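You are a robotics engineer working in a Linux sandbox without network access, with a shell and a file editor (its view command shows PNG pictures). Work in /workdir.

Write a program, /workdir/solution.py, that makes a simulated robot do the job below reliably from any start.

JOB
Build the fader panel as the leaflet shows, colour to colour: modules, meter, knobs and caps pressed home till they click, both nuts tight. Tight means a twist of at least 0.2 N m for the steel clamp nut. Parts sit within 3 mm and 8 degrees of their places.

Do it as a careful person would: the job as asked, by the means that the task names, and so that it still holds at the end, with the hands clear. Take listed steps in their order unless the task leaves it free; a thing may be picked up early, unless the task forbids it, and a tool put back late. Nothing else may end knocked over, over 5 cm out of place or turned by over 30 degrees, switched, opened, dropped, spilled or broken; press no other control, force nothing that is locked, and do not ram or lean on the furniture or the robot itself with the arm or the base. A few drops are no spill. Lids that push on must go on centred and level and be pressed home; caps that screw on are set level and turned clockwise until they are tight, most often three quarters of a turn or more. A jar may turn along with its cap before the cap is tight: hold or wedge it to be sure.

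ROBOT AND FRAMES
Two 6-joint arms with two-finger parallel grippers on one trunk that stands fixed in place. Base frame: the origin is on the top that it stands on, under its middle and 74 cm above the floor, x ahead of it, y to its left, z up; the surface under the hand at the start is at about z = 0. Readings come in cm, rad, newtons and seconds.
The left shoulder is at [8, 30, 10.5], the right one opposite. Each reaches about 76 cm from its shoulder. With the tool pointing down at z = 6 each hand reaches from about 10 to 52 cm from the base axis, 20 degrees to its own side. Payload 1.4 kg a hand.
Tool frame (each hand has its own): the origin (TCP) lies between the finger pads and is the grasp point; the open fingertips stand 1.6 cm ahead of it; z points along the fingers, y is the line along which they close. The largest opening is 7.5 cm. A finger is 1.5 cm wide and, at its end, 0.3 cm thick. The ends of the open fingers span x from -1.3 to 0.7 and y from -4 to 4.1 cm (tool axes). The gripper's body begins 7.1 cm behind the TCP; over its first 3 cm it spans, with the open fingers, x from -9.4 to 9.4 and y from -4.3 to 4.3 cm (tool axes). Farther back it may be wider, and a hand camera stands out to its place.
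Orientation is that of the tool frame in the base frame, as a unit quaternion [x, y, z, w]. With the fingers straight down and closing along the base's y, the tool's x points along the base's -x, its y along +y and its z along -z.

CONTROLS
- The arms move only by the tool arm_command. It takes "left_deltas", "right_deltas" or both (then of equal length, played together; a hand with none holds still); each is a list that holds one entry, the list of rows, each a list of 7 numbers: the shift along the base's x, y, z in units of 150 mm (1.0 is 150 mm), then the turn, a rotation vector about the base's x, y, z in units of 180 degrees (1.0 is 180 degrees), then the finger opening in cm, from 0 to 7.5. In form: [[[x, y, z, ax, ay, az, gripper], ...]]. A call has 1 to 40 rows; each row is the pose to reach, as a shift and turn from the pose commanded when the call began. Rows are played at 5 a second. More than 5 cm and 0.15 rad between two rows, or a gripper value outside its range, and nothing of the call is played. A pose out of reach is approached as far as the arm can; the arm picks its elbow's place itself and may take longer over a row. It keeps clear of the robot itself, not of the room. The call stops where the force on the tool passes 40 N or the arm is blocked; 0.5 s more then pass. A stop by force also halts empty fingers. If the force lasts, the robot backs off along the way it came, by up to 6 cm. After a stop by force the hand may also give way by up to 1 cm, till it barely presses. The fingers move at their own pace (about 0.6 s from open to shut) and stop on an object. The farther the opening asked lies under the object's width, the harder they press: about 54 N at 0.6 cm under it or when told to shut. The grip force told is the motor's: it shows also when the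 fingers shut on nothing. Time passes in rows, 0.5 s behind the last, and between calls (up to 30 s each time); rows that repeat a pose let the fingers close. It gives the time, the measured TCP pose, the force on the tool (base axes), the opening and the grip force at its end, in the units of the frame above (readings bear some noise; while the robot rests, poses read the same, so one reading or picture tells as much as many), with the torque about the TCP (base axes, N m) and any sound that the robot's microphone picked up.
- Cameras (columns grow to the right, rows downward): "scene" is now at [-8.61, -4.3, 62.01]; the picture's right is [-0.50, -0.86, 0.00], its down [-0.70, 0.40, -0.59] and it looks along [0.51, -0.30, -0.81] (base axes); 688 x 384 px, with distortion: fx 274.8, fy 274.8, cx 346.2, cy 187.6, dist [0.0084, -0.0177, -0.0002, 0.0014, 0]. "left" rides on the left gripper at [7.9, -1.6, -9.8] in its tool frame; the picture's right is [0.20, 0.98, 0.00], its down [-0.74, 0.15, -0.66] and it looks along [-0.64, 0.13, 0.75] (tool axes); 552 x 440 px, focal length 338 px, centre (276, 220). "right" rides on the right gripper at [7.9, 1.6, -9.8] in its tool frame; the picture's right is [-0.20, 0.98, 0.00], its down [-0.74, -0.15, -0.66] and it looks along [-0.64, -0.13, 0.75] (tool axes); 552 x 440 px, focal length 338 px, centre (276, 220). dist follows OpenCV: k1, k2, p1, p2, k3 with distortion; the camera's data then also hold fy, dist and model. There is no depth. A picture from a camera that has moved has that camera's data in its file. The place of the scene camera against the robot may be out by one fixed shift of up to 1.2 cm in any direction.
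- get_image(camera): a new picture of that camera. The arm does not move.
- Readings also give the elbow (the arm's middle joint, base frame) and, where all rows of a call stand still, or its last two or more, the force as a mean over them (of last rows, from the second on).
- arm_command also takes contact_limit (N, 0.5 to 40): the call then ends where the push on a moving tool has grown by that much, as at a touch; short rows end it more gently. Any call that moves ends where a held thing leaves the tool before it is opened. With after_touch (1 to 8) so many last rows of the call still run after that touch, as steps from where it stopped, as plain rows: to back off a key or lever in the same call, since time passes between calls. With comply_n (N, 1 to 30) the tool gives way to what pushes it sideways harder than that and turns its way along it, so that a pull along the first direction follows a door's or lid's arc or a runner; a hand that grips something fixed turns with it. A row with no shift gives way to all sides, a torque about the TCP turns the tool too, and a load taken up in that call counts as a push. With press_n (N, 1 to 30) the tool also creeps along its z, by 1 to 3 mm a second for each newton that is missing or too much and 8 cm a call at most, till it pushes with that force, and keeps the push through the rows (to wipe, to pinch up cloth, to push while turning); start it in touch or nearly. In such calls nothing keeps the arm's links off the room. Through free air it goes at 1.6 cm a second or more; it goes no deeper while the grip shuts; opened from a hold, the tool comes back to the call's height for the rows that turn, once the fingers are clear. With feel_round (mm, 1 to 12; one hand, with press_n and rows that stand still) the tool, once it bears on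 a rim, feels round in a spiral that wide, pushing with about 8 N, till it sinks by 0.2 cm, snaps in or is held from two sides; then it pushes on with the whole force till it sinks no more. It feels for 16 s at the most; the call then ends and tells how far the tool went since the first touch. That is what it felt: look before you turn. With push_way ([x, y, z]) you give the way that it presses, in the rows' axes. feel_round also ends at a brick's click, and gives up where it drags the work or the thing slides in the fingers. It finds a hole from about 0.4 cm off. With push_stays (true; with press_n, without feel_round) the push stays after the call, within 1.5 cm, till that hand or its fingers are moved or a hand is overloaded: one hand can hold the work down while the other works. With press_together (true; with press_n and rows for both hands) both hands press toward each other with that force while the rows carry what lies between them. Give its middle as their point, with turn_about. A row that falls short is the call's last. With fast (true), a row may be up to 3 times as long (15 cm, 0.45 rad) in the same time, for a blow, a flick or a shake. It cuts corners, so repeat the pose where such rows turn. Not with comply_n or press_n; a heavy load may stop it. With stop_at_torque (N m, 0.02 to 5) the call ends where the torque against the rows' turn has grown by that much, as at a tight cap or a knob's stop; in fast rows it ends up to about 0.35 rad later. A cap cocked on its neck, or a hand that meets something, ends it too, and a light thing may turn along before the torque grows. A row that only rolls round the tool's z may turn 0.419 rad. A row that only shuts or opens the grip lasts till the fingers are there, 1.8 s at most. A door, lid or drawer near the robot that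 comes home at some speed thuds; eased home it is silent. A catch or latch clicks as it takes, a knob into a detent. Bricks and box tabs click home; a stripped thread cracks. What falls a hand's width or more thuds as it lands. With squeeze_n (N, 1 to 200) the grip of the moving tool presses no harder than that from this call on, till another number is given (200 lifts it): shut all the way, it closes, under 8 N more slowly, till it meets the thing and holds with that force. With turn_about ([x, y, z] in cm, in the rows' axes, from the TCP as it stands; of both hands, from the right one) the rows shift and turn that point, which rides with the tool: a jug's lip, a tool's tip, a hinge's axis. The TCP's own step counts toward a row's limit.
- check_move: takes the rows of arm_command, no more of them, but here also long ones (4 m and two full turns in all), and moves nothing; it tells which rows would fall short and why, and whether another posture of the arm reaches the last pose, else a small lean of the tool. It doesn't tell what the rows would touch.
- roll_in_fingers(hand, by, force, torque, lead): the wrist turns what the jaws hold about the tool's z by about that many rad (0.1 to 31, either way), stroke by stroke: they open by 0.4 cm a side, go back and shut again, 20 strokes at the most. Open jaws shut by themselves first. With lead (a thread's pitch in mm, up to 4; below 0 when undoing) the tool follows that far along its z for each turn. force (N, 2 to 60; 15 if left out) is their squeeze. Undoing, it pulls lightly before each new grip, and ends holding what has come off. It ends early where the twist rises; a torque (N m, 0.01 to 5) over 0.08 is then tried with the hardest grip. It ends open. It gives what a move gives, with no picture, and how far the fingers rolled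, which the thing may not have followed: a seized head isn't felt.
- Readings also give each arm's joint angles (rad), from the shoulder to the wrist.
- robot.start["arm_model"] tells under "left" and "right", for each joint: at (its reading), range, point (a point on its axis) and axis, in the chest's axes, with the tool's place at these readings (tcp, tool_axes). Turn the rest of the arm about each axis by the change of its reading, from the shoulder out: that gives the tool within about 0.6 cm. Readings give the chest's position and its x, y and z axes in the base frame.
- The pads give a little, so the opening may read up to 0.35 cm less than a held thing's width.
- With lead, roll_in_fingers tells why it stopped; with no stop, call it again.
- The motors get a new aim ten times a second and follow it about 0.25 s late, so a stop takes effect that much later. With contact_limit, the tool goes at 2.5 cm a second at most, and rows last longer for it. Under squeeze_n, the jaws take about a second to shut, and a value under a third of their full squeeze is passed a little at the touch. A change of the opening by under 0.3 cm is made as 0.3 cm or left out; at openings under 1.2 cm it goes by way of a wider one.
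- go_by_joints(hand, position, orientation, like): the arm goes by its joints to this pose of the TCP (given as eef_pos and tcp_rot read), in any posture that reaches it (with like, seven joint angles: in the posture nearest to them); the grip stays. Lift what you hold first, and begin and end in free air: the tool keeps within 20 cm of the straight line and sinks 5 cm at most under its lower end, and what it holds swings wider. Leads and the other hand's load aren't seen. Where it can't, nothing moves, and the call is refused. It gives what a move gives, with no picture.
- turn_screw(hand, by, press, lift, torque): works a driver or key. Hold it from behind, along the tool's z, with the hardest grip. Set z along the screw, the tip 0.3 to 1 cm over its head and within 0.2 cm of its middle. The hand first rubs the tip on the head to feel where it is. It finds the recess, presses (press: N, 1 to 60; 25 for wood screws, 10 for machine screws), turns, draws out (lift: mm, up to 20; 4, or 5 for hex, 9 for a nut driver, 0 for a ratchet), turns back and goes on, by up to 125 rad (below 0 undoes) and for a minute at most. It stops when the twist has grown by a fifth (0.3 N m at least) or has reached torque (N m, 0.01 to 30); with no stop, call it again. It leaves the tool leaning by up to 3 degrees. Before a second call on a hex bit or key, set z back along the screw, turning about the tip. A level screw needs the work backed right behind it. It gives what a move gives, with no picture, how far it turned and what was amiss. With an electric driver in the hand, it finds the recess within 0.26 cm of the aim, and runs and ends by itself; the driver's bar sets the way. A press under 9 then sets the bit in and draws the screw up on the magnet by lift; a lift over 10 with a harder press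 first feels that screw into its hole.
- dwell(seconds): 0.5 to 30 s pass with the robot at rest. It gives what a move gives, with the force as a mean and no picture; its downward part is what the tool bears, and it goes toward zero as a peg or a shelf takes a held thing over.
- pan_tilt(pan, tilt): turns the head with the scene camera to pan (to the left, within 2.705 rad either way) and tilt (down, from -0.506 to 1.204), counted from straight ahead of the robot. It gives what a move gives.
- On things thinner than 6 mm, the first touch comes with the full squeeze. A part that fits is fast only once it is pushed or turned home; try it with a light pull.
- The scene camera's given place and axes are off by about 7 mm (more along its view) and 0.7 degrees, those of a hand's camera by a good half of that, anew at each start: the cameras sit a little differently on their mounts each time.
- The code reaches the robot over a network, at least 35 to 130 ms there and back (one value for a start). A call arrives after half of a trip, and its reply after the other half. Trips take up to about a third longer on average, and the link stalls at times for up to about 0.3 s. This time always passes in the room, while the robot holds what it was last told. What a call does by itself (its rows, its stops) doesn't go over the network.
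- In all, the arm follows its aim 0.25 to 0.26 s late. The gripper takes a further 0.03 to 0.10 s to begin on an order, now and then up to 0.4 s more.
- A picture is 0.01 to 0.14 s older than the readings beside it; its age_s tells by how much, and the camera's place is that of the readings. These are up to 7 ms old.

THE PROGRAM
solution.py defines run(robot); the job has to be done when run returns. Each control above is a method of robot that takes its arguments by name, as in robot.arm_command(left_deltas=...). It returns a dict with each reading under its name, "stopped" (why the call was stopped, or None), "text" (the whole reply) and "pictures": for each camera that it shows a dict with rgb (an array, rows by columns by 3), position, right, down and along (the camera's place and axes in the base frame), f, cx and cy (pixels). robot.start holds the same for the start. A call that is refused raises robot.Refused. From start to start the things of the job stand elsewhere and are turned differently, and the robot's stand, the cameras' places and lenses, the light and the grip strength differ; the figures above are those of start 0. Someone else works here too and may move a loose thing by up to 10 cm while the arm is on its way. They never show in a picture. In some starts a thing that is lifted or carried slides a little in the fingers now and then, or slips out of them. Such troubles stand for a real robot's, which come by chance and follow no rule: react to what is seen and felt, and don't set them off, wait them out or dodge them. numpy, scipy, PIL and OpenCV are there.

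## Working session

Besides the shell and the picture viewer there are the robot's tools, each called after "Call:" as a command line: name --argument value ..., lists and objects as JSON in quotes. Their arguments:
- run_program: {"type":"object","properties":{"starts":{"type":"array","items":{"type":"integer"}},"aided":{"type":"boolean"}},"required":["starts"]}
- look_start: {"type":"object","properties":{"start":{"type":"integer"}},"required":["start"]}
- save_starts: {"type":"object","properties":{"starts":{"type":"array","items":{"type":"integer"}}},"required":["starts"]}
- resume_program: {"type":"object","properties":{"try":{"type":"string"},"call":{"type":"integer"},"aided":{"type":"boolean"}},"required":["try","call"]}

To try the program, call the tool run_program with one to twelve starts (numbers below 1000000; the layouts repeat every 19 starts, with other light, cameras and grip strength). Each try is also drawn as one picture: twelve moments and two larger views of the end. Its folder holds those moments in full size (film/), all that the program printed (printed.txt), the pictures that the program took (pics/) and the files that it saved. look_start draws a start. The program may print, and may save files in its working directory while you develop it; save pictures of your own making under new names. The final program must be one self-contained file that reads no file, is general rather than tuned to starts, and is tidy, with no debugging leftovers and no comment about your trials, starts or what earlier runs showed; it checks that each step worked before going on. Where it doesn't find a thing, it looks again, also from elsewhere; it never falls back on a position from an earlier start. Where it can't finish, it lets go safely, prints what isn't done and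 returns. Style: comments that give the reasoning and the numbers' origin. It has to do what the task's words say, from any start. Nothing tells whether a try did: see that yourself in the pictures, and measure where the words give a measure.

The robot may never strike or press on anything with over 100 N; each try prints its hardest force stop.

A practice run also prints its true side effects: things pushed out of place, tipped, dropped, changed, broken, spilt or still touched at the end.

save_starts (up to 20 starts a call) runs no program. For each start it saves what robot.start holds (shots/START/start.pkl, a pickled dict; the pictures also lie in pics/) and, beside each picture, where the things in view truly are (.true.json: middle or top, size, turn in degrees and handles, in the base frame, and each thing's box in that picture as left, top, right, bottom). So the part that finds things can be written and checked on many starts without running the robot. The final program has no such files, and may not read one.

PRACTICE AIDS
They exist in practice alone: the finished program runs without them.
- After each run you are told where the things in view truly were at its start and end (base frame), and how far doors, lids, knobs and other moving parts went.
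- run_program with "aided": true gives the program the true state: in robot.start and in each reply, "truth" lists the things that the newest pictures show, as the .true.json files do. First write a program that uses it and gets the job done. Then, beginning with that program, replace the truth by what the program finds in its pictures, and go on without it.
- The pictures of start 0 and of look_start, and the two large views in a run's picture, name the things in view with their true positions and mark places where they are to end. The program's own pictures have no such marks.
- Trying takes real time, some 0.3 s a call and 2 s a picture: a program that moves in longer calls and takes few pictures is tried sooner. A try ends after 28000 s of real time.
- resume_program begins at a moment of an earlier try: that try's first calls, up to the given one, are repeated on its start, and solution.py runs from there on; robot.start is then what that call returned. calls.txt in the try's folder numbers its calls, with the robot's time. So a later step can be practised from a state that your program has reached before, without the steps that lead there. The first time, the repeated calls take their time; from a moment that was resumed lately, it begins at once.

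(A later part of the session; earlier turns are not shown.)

```bash
cd /workdir; wc -l src/*; grep -n "screens" src/f_find.py
```

```text
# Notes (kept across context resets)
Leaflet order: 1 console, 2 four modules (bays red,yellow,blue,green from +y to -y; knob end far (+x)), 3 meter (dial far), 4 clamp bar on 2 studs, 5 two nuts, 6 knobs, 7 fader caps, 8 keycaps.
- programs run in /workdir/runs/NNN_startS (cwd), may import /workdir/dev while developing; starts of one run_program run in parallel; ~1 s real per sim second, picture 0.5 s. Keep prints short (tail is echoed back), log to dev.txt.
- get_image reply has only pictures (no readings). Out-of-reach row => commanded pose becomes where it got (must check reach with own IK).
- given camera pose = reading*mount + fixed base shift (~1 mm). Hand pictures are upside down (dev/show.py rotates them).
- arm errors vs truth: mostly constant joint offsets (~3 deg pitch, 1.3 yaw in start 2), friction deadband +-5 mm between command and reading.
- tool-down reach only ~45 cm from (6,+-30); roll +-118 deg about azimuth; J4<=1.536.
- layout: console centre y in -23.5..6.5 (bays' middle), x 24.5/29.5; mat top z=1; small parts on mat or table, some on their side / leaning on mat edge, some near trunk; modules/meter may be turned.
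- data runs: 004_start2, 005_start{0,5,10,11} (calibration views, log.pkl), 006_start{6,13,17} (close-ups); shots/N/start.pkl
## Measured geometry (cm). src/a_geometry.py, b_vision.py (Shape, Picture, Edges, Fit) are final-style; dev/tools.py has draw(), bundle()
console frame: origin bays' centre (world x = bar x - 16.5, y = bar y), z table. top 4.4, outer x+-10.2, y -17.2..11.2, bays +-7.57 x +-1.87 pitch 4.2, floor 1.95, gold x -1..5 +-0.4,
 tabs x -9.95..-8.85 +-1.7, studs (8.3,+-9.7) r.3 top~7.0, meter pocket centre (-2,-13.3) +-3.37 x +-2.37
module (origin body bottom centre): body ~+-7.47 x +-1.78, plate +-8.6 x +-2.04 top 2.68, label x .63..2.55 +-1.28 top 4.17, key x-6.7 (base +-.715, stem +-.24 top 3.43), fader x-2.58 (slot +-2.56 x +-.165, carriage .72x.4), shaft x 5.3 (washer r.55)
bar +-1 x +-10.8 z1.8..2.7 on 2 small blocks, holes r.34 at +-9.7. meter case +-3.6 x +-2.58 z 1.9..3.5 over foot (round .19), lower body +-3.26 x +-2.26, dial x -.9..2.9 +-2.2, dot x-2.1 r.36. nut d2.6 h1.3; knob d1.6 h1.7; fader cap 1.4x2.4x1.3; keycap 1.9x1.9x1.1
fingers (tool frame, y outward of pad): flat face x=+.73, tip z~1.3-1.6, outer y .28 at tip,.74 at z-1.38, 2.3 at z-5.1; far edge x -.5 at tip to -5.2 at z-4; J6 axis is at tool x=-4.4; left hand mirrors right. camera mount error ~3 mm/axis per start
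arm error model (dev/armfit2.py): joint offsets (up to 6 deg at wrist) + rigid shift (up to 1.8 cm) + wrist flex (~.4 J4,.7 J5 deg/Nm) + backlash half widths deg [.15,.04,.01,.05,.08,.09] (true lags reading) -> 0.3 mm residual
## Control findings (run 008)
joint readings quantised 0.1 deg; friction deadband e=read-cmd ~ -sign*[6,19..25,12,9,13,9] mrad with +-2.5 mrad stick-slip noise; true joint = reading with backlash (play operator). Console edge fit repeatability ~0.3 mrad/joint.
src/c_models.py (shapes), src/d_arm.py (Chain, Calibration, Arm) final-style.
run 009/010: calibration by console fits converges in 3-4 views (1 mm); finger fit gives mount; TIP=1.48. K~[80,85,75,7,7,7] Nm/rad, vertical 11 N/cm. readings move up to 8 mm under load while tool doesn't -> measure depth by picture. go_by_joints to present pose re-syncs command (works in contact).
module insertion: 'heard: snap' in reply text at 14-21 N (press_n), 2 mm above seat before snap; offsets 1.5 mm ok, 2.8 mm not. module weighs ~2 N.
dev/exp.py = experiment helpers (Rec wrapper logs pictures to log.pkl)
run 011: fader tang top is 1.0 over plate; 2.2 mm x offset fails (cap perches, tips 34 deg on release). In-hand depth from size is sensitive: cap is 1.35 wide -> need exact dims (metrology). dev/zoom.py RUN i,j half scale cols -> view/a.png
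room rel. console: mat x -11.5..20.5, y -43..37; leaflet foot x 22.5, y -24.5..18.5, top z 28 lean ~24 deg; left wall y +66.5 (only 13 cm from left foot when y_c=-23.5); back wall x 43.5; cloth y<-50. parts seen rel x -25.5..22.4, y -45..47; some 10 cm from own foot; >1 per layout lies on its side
left arm: J1,J6 sign -1 (heading=-q1); right arm +1: use chain.sign
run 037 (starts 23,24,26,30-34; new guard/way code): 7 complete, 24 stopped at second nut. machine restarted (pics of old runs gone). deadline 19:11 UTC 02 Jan
037 analysis: start24 = dropped nut probably upside down, taken as upright, slid to the bar, 'lost'. J4 falls short at stretched poses when FOOT shift points outward (true joints = readings + offsets + J^+ shift; true J4 hits 1.57; runs 038/039). guard also has the OTHER arm's foot. lying fader 10 cm from foot needs yaw-skewed picks
run 040 (resume 037_start24 452; pics of upside-down nut, dev/t_nut*.py): collar clearly visible. leaflet stands 4.3 cm further -y in layout 5 -> measure it. dev/ed.py = sub/between helpers; dev/src_037 = sources before these fixes
after 040: nut model two-sided + tell_way_up + slide check; find_leaflet; guard has other foot/arm; Chain.overbend; last-resort picks (aside .7, skews)
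run 041: upside-down nut flipped OK in two regrasps, but on-side nut had doubt ~0.4 (forgotten again and again)
after 041: lying nut allowed doubt .65; stale leads dropped. dev/src_042 = sources of batch 042
run 042 (35,36,37,19,21,27,43,42): 6 complete; 35 (yellow knob at 47.9,10.2 by leaflet), 19 (nut) stopped
042 analysis: (a) phantom yellow knob at y=-84 preferred forever -> bound things to bench, forget unconfirmed; (b) leaning / on-rim nuts badly recognised (L0, L16 start with a leaning nut) ; (c) dropped module rolled 45 deg not found; (d) set_down None when fingertips stick out below part. dev/t_crop.py RUN x,y,z a b
after 042: traces/agreement weighted by visibility; tumbled (CEM); weigh_nut (multi-view lean search); clutter leads; seek_at_home; find split; shunned; set_down drop. dev/t_replay.py RUN a b [kind colour]
run 043 = stub batch (38,54,39,40,41,44,45,46), sources dev/src_043; blocks are fixed sticks at console (16.6, 4 / -8)
run 043 (38,54,39,40,41,44,45,46): 7 complete; 44: slipped knob lay beside the cloth inside my too big cloth box -> tight CLOTH, TABLE bounds. natural drops 0.3/start, 25% of them fatal
dev/stress.py + dev/stub_stress.py (copy to solution.py; run AIDED on old start numbers): every part is dropped once in mid-carry, nuts not screwed. run 044 = first stress batch
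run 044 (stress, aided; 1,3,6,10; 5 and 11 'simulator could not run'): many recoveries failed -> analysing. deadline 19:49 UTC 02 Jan
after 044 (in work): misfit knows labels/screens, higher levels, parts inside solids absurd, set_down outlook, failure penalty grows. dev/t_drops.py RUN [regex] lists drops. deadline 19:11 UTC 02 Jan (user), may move
     11 src/HEAD.txt
      0 src/__pycache__
    108 src/a_geometry.py
    386 src/b_vision.py
    251 src/c_models.py
    389 src/d_arm.py
    208 src/e_space.py
    638 src/f_find.py
    283 src/g_grasp.py
    426 src/h_look.py
    130 src/i_hands.py
    350 src/j_job.py
   3180 total
205:def misfit(picture, thing, coats, screens):
208:    coats are what else is known to have that colour, and screens may hide some of the thing.
231:    lacking[tuple(pixels[hidden(points, screens, 0.1)].T)] = 0
344:    def screens(self, picture, but=None):
349:    def judge(self, picture, thing, screens, shift=0.3, twist=8 * DEG):
355:        fit = Fit(picture, thing.shape, back @ thing.rested(), covariance, screens)
364:            thing.doubt += (misfit(picture, thing, self.coats(thing.colour), screens * (thing.level >= DECK))
388:    def identify(self, picture, pixel, kinds, colour, screens):
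402:                    if self.judge(picture, thing, screens, 0.2, (5 if kind.small else 2) * DEG):
495:        if not self.judge(picture, trial, self.screens(picture, thing), 0.35, (8 if thing.kind.small else 1.5) * DEG):
520:            thing = next(iter(self.identify(picture, pixel, [kind], colour, self.screens(picture))), None)
545:                if self.judge(picture, thing, self.screens(picture), 0.1, 2 * DEG) and thing.doubt < kind.limit:
560:        if self.judge(picture, other, self.screens(picture, old)) and merit(other) > merit(nut) + 0.05:
613:        screens = self.screens(picture, old)
617:            if self.judge(picture, trial, screens, 0.35):
622:            found = sorted(found + self.identify(picture, pixel, CAPS, colour, screens), key=lambda t: t.doubt)[:5]
627:                    doubts.append(min(0.8, trial.doubt) if self.judge(view, trial, self.screens(view, old)) else 0.5)wc: src/__pycache__: Is a directory
```

```bash
cd /workdir; cat src/f_find.py | sed -n 1,330p
```

```text
from e_space import *

# ---------------------------------------------------------------------------
# Finding the parts in pictures.
# ---------------------------------------------------------------------------

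# Hue as (log R/G, log B/G) less that of the grey table, measured on the parts.
HUES = {"red": (0.93, -0.05), "yellow": (0.21, -1.09), "green": (-0.61, -0.43), "blue": (-0.39, 0.55)}
BOARD_HUE = np.array([-0.17, 0.22])
# The share of each hue that other things have too: the board's wooden edge and its blue top.
DULL = {"red": 0.15, "yellow": 0.3, "green": 0.1, "blue": 0.4}
BLOCKS = 1.8  # the bar is laid out on two little blocks, which are fixed to the board behind the console
TOPS = (PANEL + 0.88, MODULE_SEAT + 4.05)  # of the bar when it is home, and of the labels and the meter
LEVELS = (0.0, MAT, BLOCKS, DECK, PANEL) + TOPS  # on which things come to lie


class Thing:
    """A part and where it is. doubt (about 0 to 1) tells how badly pictures and model agreed."""

    def __init__(self, kind, colour, T, flat=True):
        self.kind, self.colour, self.pose, self.flat = kind, colour, T, flat
        self.level = min(LEVELS, key=lambda z: abs(z - apply(T, kind.corners)[:, 2].min()))
        self.shape = kind.shapes[colour]
        self.doubt, self.seated = 0.0, False
        self.views = []

    def __str__(self):
        return f"{self.colour} {self.kind.name}" if self.colour else self.kind.name

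    @property
    def middle(self):
        return apply(self.pose, self.kind.middle)

    @property
    def solids(self):
        return [solid.moved(self.pose) for solid in self.shape.solids]

    def copy(self):
        other = Thing(self.kind, self.colour, self.pose, self.flat)
        other.level = self.level
        return other

    def rested(self):
        """The pose without the little tilt and lift that a fit leaves."""
        up, T = self.pose[2, :3], self.pose
        if self.flat and (self.kind.small or self.upright):
            exact = np.eye(3)[np.argmax(np.abs(up))] * np.sign(up)
            if self.kind.turns == 24 and abs(up[2]) < 0.7:
                exact = unit(up * (1, 1, 0))
            R = T[:3, :3] @ rotation(np.cross(exact, up))
            T = pose(self.middle - R @ self.kind.middle, R)
        lift = apply(T, self.kind.corners)[:, 2].min() - self.level
        return shifted(T, -lift * EZ) if self.kind.small or abs(lift) < 0.35 else T

    @property
    def upright(self):
        return self.pose[2, 2] > 0.9

    def parallax(self, *views):
        """The angle between two views of it, or 0 unless both are from near by."""
        sights = [view.camera[:3, 3] - self.middle for view in views]
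        return angle_between(*sights) * (np.linalg.norm(sights, axis=1).max() < 28)

    @property
    def sure(self):
        """Which way a small part lies or leans shows only when it is seen from two sides."""
        if not self.kind.small or self.upright and self.flat and self.doubt < 0.25:
            return True
        return any(self.parallax(a, b) > 0.7 for a, b in itertools.combinations(self.views, 2))


def chroma(rgb):
    logs = np.log(rgb + 4)
    return logs[..., ::2] - logs[..., 1:2]


def tint(picture, colour, window=np.s_[:, :]):
    """For each pixel, from 0 for the background to 1 for the colour of a part."""
    hue = np.array(HUES[colour], np.float32)
    c = (chroma(picture.soft[window]) - picture.cast.astype(np.float32)) / (hue @ hue)
    along, across = c @ hue, np.abs(c @ (hue[::-1] * np.float32((1, -1))))
    return np.clip((np.minimum(along, 3 * (along - 2 * across)) - DULL[colour]) / (0.85 - DULL[colour]), 0, 1)


def blobs(mask, least, most=np.inf):
    """(centre, area, outline) in pixels of the mask's patches, their holes filled."""
    found = []
    for contour in cv2.findContours(mask.astype(np.uint8), cv2.RETR_CCOMP, cv2.CHAIN_APPROX_SIMPLE)[0]:
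        area = -cv2.contourArea(contour, oriented=True)
        if area >= 0 and least <= area + 2 * np.sqrt(area) + 1 <= most:
            hull = cv2.convexHull(contour)
            m = cv2.moments(hull)
            centre = np.array([m["m10"], m["m01"]]) / m["m00"] if m["m00"] else hull[:, 0].mean(axis=0)
            found.append((centre, area + 2 * np.sqrt(area) + 1, hull[:, 0].astype(float)))
    return found


def spots(picture, sign, least, most):
    """Middles of compact patches of least to most cm2, lighter (sign 1) or darker than all round them."""
    grey, found = picture.soft.mean(axis=2), []
    for level in np.geomspace(max(8, grey.min()), grey.max(), 18)[1:-1]:
        for centre, area, hull in blobs(sign * grey > sign * level, 3 + 25 * least, 1000 * most):
            size = area * (np.linalg.norm(picture.on_level(centre, 2) - picture.camera[:3, 3]) / picture.focal[0]) ** 2
            if least < size < most and np.ptp(hull, axis=0).max() < 2.2 * np.sqrt(area):
                found.append(centre)
    # A true spot stands out at more than one level.
    kept = []
    for centre in found:
        near = [c for c in found if np.abs(c - centre).max() < 3]
        if len(near) > 1 and not any(np.abs(c - centre).max() < 4 for c in kept):
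            kept.append(np.mean(near, axis=0))
    return kept


def traces(picture, shape, poses):
    """For each of many poses: where the shape's edges appear, their direction as edge_field has it, their weight."""
    some = np.flatnonzero(shape.face1.any(axis=1))
    some = some[np.unique(np.linspace(0, len(some) - 1, 150).astype(int))]
    T = inverse(picture.camera) @ poses
    R = T[:, :3, :3].transpose(0, 2, 1)
    point = shape.point[some] @ R + T[:, None, :3, 3]
    first, second, side = ((v[some] @ R * unit(point)).sum(2) for v in (shape.face1, shape.face2, shape.side))
    seen = np.clip(np.minimum(first, second) / -0.4, 0, 1) * (side <= 0)
    uv = picture.project(point)
    u, v = np.moveaxis(unit(picture.project(point + 0.01 * shape.along[some] @ R) - uv), 2, 0)
    return uv, np.dstack([v * v - u * u, -2 * u * v]), seen * picture.inside(uv) * shape.weight[some]


def agreement(picture, shape, poses, field=None, toll=0.2):
    """A quick, rough measure of how well each pose puts the shape on edges. Each point in view costs toll."""
    uv, direction, weight = traces(picture, shape, poses)
    found = picture.sample(uv, picture.edge_field if field is None else field)
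    return (weight * ((found * direction).sum(2) - toll)).sum(1)


def tumbled(picture, pixel, kind, colour):
    """The pose of a big part that has come to lie anyhow, its mark at a pixel: a random search that narrows down."""
    random, count = np.random.default_rng(0), 5000
    R = Rotation.from_euler("ZYX", random.uniform(-1, 1, (count, 3)) * (np.pi, 0.45, 1.7)).as_matrix()
    marks = picture.on_level(pixel, R[:, 2] @ kind.mark - (R[:, 2] @ kind.corners.T).min(axis=1)
                             + random.uniform(0, PANEL + 0.2, count))
    levers = np.linalg.norm(np.cross((kind.corners - kind.mark)[:, None], np.eye(3)), axis=2).max(axis=0)
    sight = marks.mean(axis=0) - picture.camera[:3, 3]
    scale = np.linalg.norm(sight) / picture.focal[0]
    for blur in np.geomspace(8, 0.6, 9):
        poses = pose(marks - R @ kind.mark, R)
        field = cv2.GaussianBlur(picture.edge_field, (0, 0), blur) * np.sqrt(1 + blur / 2)
        astray = np.maximum(np.linalg.norm(picture.pixel(marks) - pixel, axis=1) * scale - 0.7, 0)
        score = agreement(picture, kind.shapes[colour], poses, field, 0.1) - 10 * astray
        best = np.repeat(np.argsort(-score)[:int(10 + 5 * blur)], 20)
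        # Each change moves the edges by about as much as they are blurred.
        change = random.normal(size=(len(best), 7)) * blur * scale
        change[::20] = 0
        R = R[best] @ rotation(change[:, :3] / levers)
        marks = marks[best] + 0.5 * change[:, 3:6] + change[:, 6:] * sight / levers.max()
    return poses[best[0]]


# A nut's axis in 500 directions, which are about 9 degrees apart, and the height of its middle with each.
LEANS = Rotation.from_euler("ZY", np.c_[2.4 * np.arange(500), np.arccos(np.linspace(1, -1, 500))]).as_matrix()
LEAN_HEIGHTS = LEANS[:, 2] @ NUT.middle - (LEANS[:, 2] @ NUT.corners.T).min(axis=1)
NUT_OUTLINE = nut_outline()


def lean_scores(picture, middles, reach):
    """For each of the LEANS: how well a nut can agree within reach of its given middle, and where that then is."""
    uv, direction, weight = traces(picture, NUT_OUTLINE, pose(middles - LEANS @ NUT.middle, LEANS))
    direction, shifts = direction * weight[..., None], np.zeros((len(LEANS), 2))
    scale = np.linalg.norm(middles[0] - picture.camera[:3, 3]) / picture.focal[0]
    for step, n in ((0.13, int(reach / 0.13)), (0.045, 1)):
        grid = np.array([g for g in itertools.product(range(-n, n + 1), repeat=2) if np.hypot(*g) < n + 0.5])
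        grid = grid * step / scale
        scores = np.array([np.einsum("ijk,ijk->i", picture.sample(uv + (shifts + g)[:, None], picture.edge_field),
                                     direction) for g in grid])
        shifts += grid[scores.argmax(axis=0)]
    return scores.max(axis=0) - 0.1 * weight.sum(1), picture.on_level(picture.pixel(middles) + shifts, middles[:, 2])


def clutter(picture, solids):
    """Middles of the patches outside these solids in which edges run in all directions, as round a small thing."""
    free, back = np.ones(picture.rgb.shape[:2], np.uint8), inverse(picture.camera)
    for solid in picture.blockers + [solid.moved(back) for solid in solids]:
        if solid.corners[:, 2].max() > 2:
            cv2.fillConvexPoly(free, cv2.convexHull(picture.project(solid.corners).astype(np.int32)), 0)
    field = picture.edge_field * cv2.erode(free, np.ones((11, 11)))[..., None]
    size = picture.focal[0] / picture.camera[2, 3]
    busy = (cv2.GaussianBlur(np.linalg.norm(field, axis=2), (0, 0), size)
            - np.linalg.norm(cv2.GaussianBlur(field, (0, 0), size), axis=2))
    # Nuts give 0.2 to 0.45, the bare board under 0.1.
    rows, columns = np.nonzero((busy == cv2.dilate(busy, np.ones((int(4 * size),) * 2))) & (busy > 0.18))
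    return np.c_[columns, rows][np.argsort(busy[rows, columns])].astype(float)


def painted(picture, coats):
    """1 where one of these coats of paint, each given by its corners, may appear."""
    mask = np.zeros(picture.rgb.shape[:2], np.uint8)
    margin = 0.25 * np.array(list(itertools.product((-1, 1), repeat=3)))
    for corners in coats:
        local = apply(inverse(picture.camera), (corners[:, None] + margin).reshape(-1, 3))
        if local[:, 2].min() > 2:
            cv2.fillConvexPoly(mask, cv2.convexHull(picture.project(local).astype(np.int32)), 1)
    return mask


def misfit(picture, thing, coats, screens):
    """The area (cm2) in which the picture's colour belies a thing's pose.

    coats are what else is known to have that colour, and screens may hide some of the thing.
    """
    T = thing.pose
    centre = apply(T, thing.kind.mark)
    scale = apply(inverse(picture.camera), centre)[2] / picture.focal[0]
    low = np.maximum(picture.pixel(centre) - 1.9 / scale, 0).astype(int)
    high = np.maximum(picture.pixel(centre) + 1.9 / scale, low + 2).astype(int)
    window = np.s_[low[1]:high[1], low[0]:high[0]]
    seen, light = tint(picture, thing.colour, window), picture.soft[window].max(axis=2)
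    if seen.size == 0 or seen.max() < 0.5:
        return 3.0
    eye = apply(inverse(T), picture.camera[:3, 3])[2]
    canvas = np.zeros((3 * seen.shape[0], 3 * seen.shape[1]), np.uint8)
    for corners, coat in sorted(thing.shape.paint, key=lambda coat: -abs(coat[0][:, 2].mean() - eye)):
        hull = cv2.convexHull(np.rint((picture.pixel(apply(T, corners)) - low) * 48 + 16).astype(np.int32))
        cv2.fillConvexPoly(canvas, hull, 255 * (coat == thing.colour), cv2.LINE_8, 4)
    drawn = cv2.GaussianBlur(cv2.resize(canvas, seen.shape[::-1], interpolation=cv2.INTER_AREA) / 255, (0, 0), 1.1)
    extra = np.maximum(seen - drawn - 0.3, 0) * (1 - painted(picture, coats)[window])
    # A face in shadow may lose its colour, and blur spreads the white of a mark.
    lit = np.clip(light / np.percentile(light[seen >= 0.5], 85), 0.3, 1) ** 2
    lacking = lit * np.maximum(drawn - cv2.dilate(seen, None) - 0.2, 0)
    pixels = np.argwhere(lacking > 0.05)
    points = apply(inverse(picture.camera), picture.on_level(pixels[:, ::-1] + low, centre[2]))
    lacking[tuple(pixels[hidden(points, screens, 0.1)].T)] = 0
    return float((extra + lacking).sum() * scale ** 2 / 0.7)


def patches(picture, colour, coats):
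    """Blobs of a colour, less the known coats of it."""
    mask = (tint(picture, colour) > 0.5) * (1 - painted(picture, coats))
    # The white line across a fader cap must not cut its blob in two.
    size = 2 * int(0.17 * picture.focal[0] / picture.camera[2, 3]) + 5
    mask = cv2.morphologyEx(cv2.morphologyEx(mask, cv2.MORPH_OPEN, np.ones((2, 2))), cv2.MORPH_CLOSE,
                            cv2.getStructuringElement(cv2.MORPH_ELLIPSE, (size, size)))
    return blobs(mask, 15)


def find_console(picture):
    """The console's pose from a picture of the scene camera, or None. Any blob may be one of its colour tabs."""
    picture.cast = np.median(chroma(picture.soft[picture.height // 3::4, ::4]), axis=(0, 1))
    turns, guesses = turned(np.eye(3), 120), []
    for colour in COLOURS:
        for centre, _, _ in blobs(tint(picture, colour) > 0.4, 12, 400):
            poses = pose(picture.on_level(centre, DECK) - turns @ (-9.4, BAY_Y[colour], DECK), turns)
            score = agreement(picture, CONSOLE, poses)
            guesses.append((score.max(), poses[np.argmax(score)]))
    back, fits = inverse(picture.camera), []
    for _, T in sorted(guesses, key=lambda guess: -guess[0])[:6]:
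        fits.append(Fit(picture, CONSOLE, back @ T, spread(back @ T, 0.7, np.array([0.7, 0.7, 2.5]) * DEG)))
    best = max(fits, key=lambda fit: fit.support * (fit.count > 100), default=None)
    if best is None or best.support < 0.4:
        return None
    T = picture.camera @ best.T
    return flat_pose(*picture.on_level(picture.pixel(apply(T, DECK * EZ)), DECK)[:2], 0, yaw_of(T))


def find_leaflet(picture, console):
    """The y bounds, in the console's frame, of all places of the leaflet that the picture allows."""
    middles = np.arange(-15, 9, 0.25)
    score = agreement(picture, leaflet_shape(), console @ pose(np.outer(middles, EY)))
    likely = middles[score > score.max() - 1]
    return likely.min() - 22.3, likely.max() + 22.3


class Bench:
    """The table with all that is known to be on it."""

    GRID = np.array([(x, y, 0) for x in np.arange(-35.5, 29, 2.5) for y in np.arange(-70, 64, 2.5)], float)
    AROUND = np.array([(0, 0, 0), EX, EY, -EX, -EY])
    TUMBLED = Rotation.random(700, random_state=0).as_matrix()

    def __init__(self, console, leaflet):
        self.console, self.leaflet, self.room = console, leaflet, room_solids(console, leaflet)
        self.frame = CONSOLE.moved(console)
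        self.things, self.leads, self.casts = [], [], {}
        self.rebuild()
        self.blocks = [box_solid((14.5, y - 0.5, MAT), (18.7, y + 0.5, BLOCKS - 0.1)).moved(console) for y in (4, -8)]
        self.last_seen = {}
        self.missed = None  # (kind, colour, home) of the part that is being searched for
        cells = apply(console, self.GRID)
        cells[:, 2] = self.ground(cells) + 1
        self.cells = cells[np.all([s.clearance(cells) > 0.5 for s in self.room[2:] + self.frame.solids], axis=0)]

    def solids(self, but=None):
        return self.frame.solids + [s for t in self.things if t is not but for s in t.solids]

    def seat(self, thing, T):
        """Notes that a thing is home, or with None that it isn't after all."""
        self.things = [t for t in self.things if t is not thing] + [thing] * (T is not None)
        thing.pose, thing.seated, thing.views = T, T is not None, []
        self.rebuild()

    def rebuild(self):
        """Gathers the console and the parts that are home: built in its own frame, standing in the base frame."""
        # A nut's height is what has to be measured, so it only counts as hiding things.
        shapes = [(t.kind, t.shape.moved(inverse(self.console) @ t.pose)) for t in self.things if t.seated]
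        self.built = Shape.joined([CONSOLE] + [shape for kind, shape in shapes if kind is not NUT])
        self.built.solids += [solid for kind, shape in shapes if kind is NUT for solid in shape.solids]
        self.standing = [solid.moved(self.console) for solid in self.built.solids]

    def clearance(self, points):
        """Each point's distance from the console and what is home in it."""
        return np.min([solid.clearance(points) for solid in self.standing], axis=0)

    def coats(self, colour):
        """The corners of all that has this colour and is no loose cap."""
        paint = self.frame.paint + [(apply(t.pose, corners), coat) for t in self.things
                                    if t.seated or t.kind is MODULE for corners, coat in t.shape.paint]
        return [corners for corners, coat in paint if coat == colour]

    def ground(self, points):
        """The height of table or board under points."""
        return MAT * self.over(BOARD, points)

    def over(self, bounds, points):
        return inside(bounds, apply(inverse(self.console), points))

    def levels(self, picture, pixel, height):
        """The surfaces on which a thing may lie if this pixel shows a point that far above it."""
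        found = [z for z in (0.0, MAT) if z in self.ground(picture.on_level(pixel, z + height) + 0.8 * self.AROUND)]
        for z in (DECK, PANEL) + TOPS:
            point = picture.on_level(pixel, z + height)
            if self.over(CONSOLE_TOP, point) and (z not in TOPS or self.clearance(point - (height + 0.5) * EZ) < 0.4):
```

```bash
cd /workdir; cat src/f_find.py | sed -n 330,640p
```

```text
            if self.over(CONSOLE_TOP, point) and (z not in TOPS or self.clearance(point - (height + 0.5) * EZ) < 0.4):
                found.append(z)
        return found

    def balance(self, picture):
        """Takes the picture's colour cast from the bare table and board."""
        points = apply(self.console, self.GRID)
        points[:, 2] = self.ground(points)
        points = points[picture.shows(points + 0.3 * EZ, self.room[2:] + self.solids())]
        if len(points) > 12:
            hues = chroma(picture.sample(picture.pixel(points)[None])[0])
            self.casts[picture.name] = np.median(hues - np.outer(points[:, 2] / MAT, BOARD_HUE), axis=0)
        picture.cast = self.casts.get(picture.name, np.zeros(2))

    def screens(self, picture, but=None):
        """The known solids, in the camera's frame."""
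        back = inverse(picture.camera)
        return [solid.moved(back) for solid in self.room[1:2] + self.solids(but)]

    def judge(self, picture, thing, screens, shift=0.3, twist=8 * DEG):
        """Fits a thing to a picture, which sets its pose and doubt; False if too little of it is in view."""
        back, sight = inverse(picture.camera), thing.middle - picture.camera[:3, 3]
        distance, tilt = np.linalg.norm(sight), (0.5 if thing.flat else 12) * DEG
        height = max(0.12 if thing.flat else 0.2, 0.006 * distance)
        covariance = spread(back @ pose(thing.middle), (shift, shift, height), (tilt, tilt, twist))
        fit = Fit(picture, thing.shape, back @ thing.rested(), covariance, screens)
        if fit.count < max(15, 0.35 * len(Edges(picture, thing.shape, fit.T, anywhere=True))):
            return False
        thing.pose, thing.fit = thing.kind.plain(picture.camera @ fit.T), fit
        # Of two that fit alike, the more usual way of lying is to win.
        over = thing.kind is not NUT and thing.pose[2, 2] < -0.5
        rarity = 0.2 * thing.kind.small if not thing.flat else 0 if thing.upright else 0.18 if over else 0.06
        thing.doubt = 1 - fit.support + 0.01 * fit.strain ** 2 + rarity
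        if thing.kind in CAPS:
            thing.doubt += (misfit(picture, thing, self.coats(thing.colour), screens * (thing.level >= DECK))
                            - 0.4 * (1 - fit.support))
        if distance > 22:
            # From afar, the level that it lies on tells more about its distance than its size does.
            sunk = thing.pose[2, 3] - thing.rested()[2, 3]
            thing.pose = shifted(thing.pose, -sight * sunk / min(sight[2], -0.3 * distance))
        if thing.kind.small and thing.level <= MAT:
            thing.doubt += min(0.3, 0.5 * self.absurdity(thing))
        thing.doubt += np.clip(-0.3 - self.clearance(apply(thing.pose, thing.kind.points)).min(), 0, 0.4)
        if thing.kind is BAR:
            shadow = apply(thing.pose, BAR.points) * (1, 1, 0) + 1.3 * EZ
            borne = all(block.clearance(shadow).min() < 0.3 for block in self.blocks)
            thing.doubt += 0.15 * (borne != (thing.level == BLOCKS))
        return True

    def absurdity(self, thing):
        """By how much (cm), beyond the usual error, a small part is in the board or lacks its support."""
        board = self.room[1]
        if thing.level == MAT:
            beyond = board.clearance(thing.middle * (1, 1, 0))
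            return max(0.0, beyond - 0.2) + 0.3 * (not thing.flat)
        gap_ = board.clearance(apply(thing.pose, thing.shape.point)).min()
        return max(0.0, -gap_ - 0.2) + max(0.0, gap_ - 0.4) * (not thing.flat)

    def identify(self, picture, pixel, kinds, colour, screens):
        """Things, the likeliest first, whose mark the pixel may show: upright, lying or leaning."""
        found = []
        for stage, enough in enumerate((0.22, 0.3, 0)):
            for kind in kinds:
                steps = 48 if kind.small else 180
                groups = ([turned(np.eye(3), 1 if kind.turns == 24 else steps)],
                          [rotation(OVER)[None]] if kind is NUT else [turned(R, steps) for R in kind.rests[1:]],
                          [self.TUMBLED] * (kind in CAPS))[stage]
                poses = [T for turns in groups for T in self.guesses(picture, pixel, kind, colour, turns, 1 + (stage > 0))]
                if stage == 2 and not kind.small and self.misses(kind, colour):
                    poses = [tumbled(picture, pixel, kind, colour)]
                for T in poses:
                    thing = Thing(kind, colour, T, flat=stage < 2)
                    if self.judge(picture, thing, screens, 0.2, (5 if kind.small else 2) * DEG):
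                        found.append(thing)
            found.sort(key=lambda t: t.doubt)
            if found and found[0].doubt < enough:
                break
        return found

    def guesses(self, picture, pixel, kind, colour, turns, count):
        """The best few poses with one of these rotations, on each surface that may be meant."""
        marks = turns @ kind.mark
        if kind is NUT:
            # Its mark is that end of its hole which faces the camera.
            marks[turns[:, :, 2] @ (picture.on_level(pixel, 0) - picture.camera[:3, 3]) > 0] = 0
        heights = marks[:, 2] - (kind.corners @ turns[:, 2].T).min(axis=0)
        for level in [BLOCKS] * (kind is BAR) + self.levels(picture, pixel, heights.mean()):
            # A blob's middle is not quite the mark, least of all beside a label of its own colour.
            rings = (0.3, 0.6, 0.9) if kind in CAPS and level >= DECK else (0.3,)
            jitter = np.concatenate([np.zeros((1, 3))] + [r * turned(np.eye(3), round(20 * r))[:, 0] for r in rings])
            jitter = jitter if len(turns) < 100 else jitter[:1 + 6 * (len(rings) > 1)]
            origins = picture.on_level(pixel, level + heights) - marks
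            poses = pose(origins + jitter[:, None], turns).reshape(-1, 4, 4)
            score = agreement(picture, kind.shapes[colour], poses)
            if kind.small:
                score[self.clearance(poses[:, :3] @ (*kind.middle, 1)) < 0.3] = -np.inf
            for _ in range(count):
                if score.max() > -np.inf:
                    best = poses[np.argmax(score)]
                    score[poses[:, :3, 2] @ best[:3, 2] > 0.8] = -np.inf
                    yield best

    # -- Keeping track --------------------------------------------------------

    def all_of(self, kind, colour=None):
        return sorted((t for t in self.things if t.kind is kind and t.colour == colour), key=lambda t: t.doubt)

    def misses(self, kind, colour):
        return self.missed is not None and self.missed[:2] == (kind, colour)

    def forget(self, thing):
        self.things.remove(thing)
        self.last_seen[thing.kind, thing.colour] = thing.middle

    def loose(self):
        return [thing for thing in self.things if not thing.seated]

    def clear_view(self, picture, points, but=None, far=48):
        """Whether points on the table are near and in plain sight."""
        return (np.linalg.norm(points[0] - picture.camera[:3, 3]) < far
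                and picture.shows(points, self.room[1:] + self.solids(but)).all())

    def notice(self, picture):
        """Brings what is known up to date with a picture."""
        self.balance(picture)
        self.leads = [lead for lead in self.leads
                      if not self.clear_view(picture, lead[0] + 0.5 * EZ + 1.5 * self.AROUND, far=25)]
        for thing in [t for t in self.loose() if t.kind not in CAPS]:
            self.check(picture, thing)
        if self.missed:
            self.seek_at_home(picture, *self.missed)
        for colour in COLOURS:
            if not self.all_of(MODULE, colour):
                labels = [centre for centre, _, _ in patches(picture, colour, self.coats(colour))]
                self.seek(picture, labels, MODULE, colour)
        if not self.all_of(METER):
            self.seek(picture, spots(picture, 1, 8, 35), METER)
        enough = self.all_of(BAR) and sum(nut.doubt < 0.25 for nut in self.all_of(NUT)) >= 2
        dots = [] if enough and not self.missed else spots(picture, -1, 0.08, 0.6)
        if not self.all_of(BAR):
            self.seek(picture, dots, BAR)
        for colour in COLOURS:
            self.notice_caps(picture, colour)
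        self.seek(picture, dots, NUT)
        if self.misses(NUT, None):
            # Seen edge-on, a nut has no mark.
            points = [picture.on_level(pixel, 1.5) for pixel in clutter(picture, self.solids() + self.blocks)]
            self.leads = [(point, NUT) for point in points if self.clear_view(picture, point[None])] + self.leads
        # Two things can't be in one place. A cap's colour is better proof than a nut's edges.
        kept = [thing for thing in self.things if thing.seated]
        for thing in sorted(self.loose(), key=lambda t: (t.kind.small, t.kind is NUT, picture not in t.views, t.doubt)):
            apart = 1.9 if thing.kind is NUT else 1.15
            if self.over(TABLE, thing.middle) and not any(
                    np.linalg.norm(thing.middle - t.middle) < apart
                    or min(s.clearance(thing.middle) for s in t.solids) < 0 for t in kept):
                kept.append(thing)
        self.things, self.leads = kept, [lead for lead in self.leads if self.over(TABLE, lead[0])]

    def check(self, picture, thing):
        """Follows a known thing, or forgets it if the picture shows that it is gone."""
        core = apply(thing.pose, (thing.kind.middle + thing.kind.mark) / 2)
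        distance = np.linalg.norm(core - picture.camera[:3, 3])
        if distance > 42 or not picture.inside(picture.pixel(core), -60):
            return
        trial = thing.copy()
        if not self.judge(picture, trial, self.screens(picture, thing), 0.35, (8 if thing.kind.small else 1.5) * DEG):
            return
        trial.views = [picture]
        if thing.kind is NUT and not self.plain_nut(picture, trial, thing):
            if distance > 30 or not picture.shows(thing.middle + 0.9 * self.AROUND).all():
                return
            trial = self.weigh_nut(picture, picture.pixel(thing.middle), thing)
        if trial and trial.doubt < (0.4 if trial.flat else 0.55):
            thing.__dict__.update(trial.__dict__)
        elif ((thing.kind.small or trial.doubt > thing.kind.limit + 0.1)
              and self.clear_view(picture, core[None] + EZ, thing)):
            self.forget(thing)

    def seek(self, picture, pixels, kind, colour=None):
        """Adds the things of a kind whose mark is at one of the pixels."""
        for pixel in pixels:
            point = picture.on_level(pixel, kind.mark[2])
            distance = np.linalg.norm(point - picture.camera[:3, 3])
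            # A part that is missed may have fallen on top of others.
            if not (self.clear_view(picture, point[None] + 0.3 * EZ) or self.misses(kind, colour)
                    and distance < 40 and picture.shows(point[None] + 0.3 * EZ, self.room[1:])[0]):
                continue
            if kind is NUT and any(np.linalg.norm(picture.pixel(nut.middle) - pixel) * distance < 1.3 * picture.focal[0]
                                   for nut in self.all_of(NUT) if nut.seated or picture in nut.views):
                continue
            thing = next(iter(self.identify(picture, pixel, [kind], colour, self.screens(picture))), None)
            if kind is NUT and not (thing and self.plain_nut(picture, thing)) and distance < 28:
                thing = self.weigh_nut(picture, pixel)
            if not thing or thing.doubt > kind.limit + 0.1:
                continue
            if thing.doubt > (kind.limit - 0.07 if distance < 28 else 0.3):
                self.leads += [(thing.middle, colour or kind)] * int(distance > 25)
                continue
            thing.views = [picture]
            self.things.append(thing)
            if kind is not NUT:
                # Its markings may have been taken for small parts before.
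                self.things = [t for t in self.things if t.seated or not t.kind.small or not t.views
                               or t.views[0].shows(t.middle[None], thing.solids)[0]]
                return

    def seek_at_home(self, picture, kind, colour, home):
        """A part that left the fingers over its place may stand there, at any height up to the brim."""
        found = []
        if np.linalg.norm(home[:3, 3] - picture.camera[:3, 3]) < 28:
            for level, way_up in itertools.product(np.arange(kind.seat, kind.brim + 0.3, 0.3),
                                                   [np.eye(4)] + [NUT_OVER] * (kind is NUT)):
                thing = Thing(kind, colour, home @ way_up, flat=False)
                thing.level, thing.views = level, [picture]
                thing.pose = shifted(thing.pose, (level - apply(thing.pose, kind.corners)[:, 2].min()) * EZ)
                if self.judge(picture, thing, self.screens(picture), 0.1, 2 * DEG) and thing.doubt < kind.limit:
                    found.append(thing)
        self.things += sorted(found, key=lambda t: t.doubt)[:1]

    def plain_nut(self, picture, nut, old=None):
        """Whether a nut that was fitted to the picture clearly lies on one of its ends. It also settles which:
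        upside down, the outline fits nearly as well, but the hole is out of place."""
        def merit(thing):
            in_hole = np.linalg.norm(thing.shape.point[thing.fit.edges.index, :2], axis=1) < 0.35
            return thing.fit.support + 0.5 * thing.fit.found[in_hole].sum() / max(in_hole.sum(), 1)

        if not nut.flat or abs(nut.pose[2, 2]) < 0.9:
            return False
        other = nut.copy()
        other.pose = nut.pose @ NUT_OVER
        if self.judge(picture, other, self.screens(picture, old)) and merit(other) > merit(nut) + 0.05:
            nut.pose, nut.doubt, nut.fit = other.pose, other.doubt, other.fit
        return nut.doubt < 0.25

    def weigh_nut(self, picture, pixel, old=None):
        """A nut that lies or leans in any way, by this picture and the earlier ones of it; None if there is none.

        The pixel shows its hole or, if it is known, about its middle.
        """
        views = [view for view in old.views if view is not picture and old.parallax(view, picture)] if old else []
        views = sorted(views, key=lambda view: -old.parallax(view, picture))[:3]
        facing = np.sign(LEANS[:, :, 2] @ (picture.camera[:3, 3] - picture.on_level(pixel, 0)))
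        marks = LEANS[:, :, 2] * facing[:, None] * (0 if old else NUT.middle[2])
        found = []
        for level in set(self.levels(picture, pixel, 1.0) + ([old.level] if old else [])):
            middles = picture.on_level(pixel, level + LEAN_HEIGHTS + marks[:, 2]) - marks
            here, middles = lean_scores(picture, middles, 0.9 if old else 0.3)
            score = np.mean([here] + [lean_scores(view, middles, 0.4)[0] for view in views], axis=0)
            # Edge-on, its two ends look alike, so what was known of its axis counts too.
            score += 0.5 * (LEANS[:, :, 2] @ old.pose[:3, 2] > 0.7) if old else 0
            for i in [0, len(LEANS) - 1, *np.argsort(-score)[:25]]:
                flat = not 0.09 < abs(LEANS[i, 2, 2]) < 0.99
                nut = Thing(NUT, None, pose(middles[i] - LEANS[i] @ NUT.middle, LEANS[i]), flat)
                nut.level, nut.views = level, [picture] + views
                merit = score[i] + 0.7 * flat - 4 * (self.absurdity(nut) if level <= MAT else 0.1)
                nut.doubt = max(0.26, 0.5 - merit / 60)
                found.append((merit, here[i], nut))
        merit, here, nut = max(found, key=lambda f: f[0], default=(0, 0, None))
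        # Other things score up to 9, a nut 10 to 15 when an end is in view and 5 to 8 edge-on.
        return nut if (here > 4.5 and merit > 7 if old else merit > 9.2) else None

    def notice_caps(self, picture, colour):
        loose = [t for t in self.things if t.kind in CAPS and t.colour == colour and not t.seated]
        for centre, area, outline in patches(picture, colour, self.coats(colour)):
            point = picture.on_level(centre, PANEL + 0.6)
            point = point if self.over(CONSOLE_TOP, point) else picture.on_level(centre, 1.5)
            scale = apply(inverse(picture.camera), point)[2] / picture.focal[0]
            old = next((t for t in loose if np.linalg.norm(picture.pixel(t.middle) - centre) * scale < 1.3), None)
            if old:
                loose.remove(old)
            if not 0.3 < area * scale ** 2 < 16 or not picture.shows(point[None], self.room[2:], 0.3)[0]:
                continue
            rim = picture.on_level(outline + 3 * unit(outline - centre), 2.5)
            # To tell what it is takes all of its outline; to follow it, most of that will do.
            whole = picture.shows(rim, self.room[2:]).mean() > (0.65 if old else 0.99) and scale * picture.focal[0] < 45
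            if not (whole and self.weigh(picture, centre, colour, old)) and not old and scale * picture.focal[0] < 60:
                self.leads.append((point, colour))
        for thing in loose:
            if self.clear_view(picture, thing.middle + 0.7 * EZ + 0.8 * self.AROUND, thing, 40):
                self.forget(thing)

    def weigh(self, picture, pixel, colour, old):
        """Decides what cap a blob is, by this picture and the earlier ones of it."""
        screens = self.screens(picture, old)
        found, views = [], [picture]
        if old:
            trial = old.copy()
            if self.judge(picture, trial, screens, 0.35):
                found = [trial]
                if np.linalg.norm(trial.middle - old.middle) < 1.0:
                    views += sorted(old.views, key=lambda view: -old.parallax(view, picture))[:2]
        if not (found and old.sure and found[0].doubt < 0.25):
            found = sorted(found + self.identify(picture, pixel, CAPS, colour, screens), key=lambda t: t.doubt)[:5]
            for thing in found:
                doubts, weights = [thing.doubt], [np.linalg.norm(thing.middle - picture.camera[:3, 3]) ** -2]
                for view in views[1:]:
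                    trial = thing.copy()
                    doubts.append(min(0.8, trial.doubt) if self.judge(view, trial, self.screens(view, old)) else 0.5)
                    weights.append(np.linalg.norm(thing.middle - view.camera[:3, 3]) ** -2)
                thing.doubt = np.average(doubts, weights=weights)
        best = min(found, key=lambda t: t.doubt, default=None)
        if best is None or best.doubt > best.kind.limit:
            return False
        if old:
            old.__dict__.update(best.__dict__)
        else:
            self.things.append(best)
        (old or best).views = views
        return True
```

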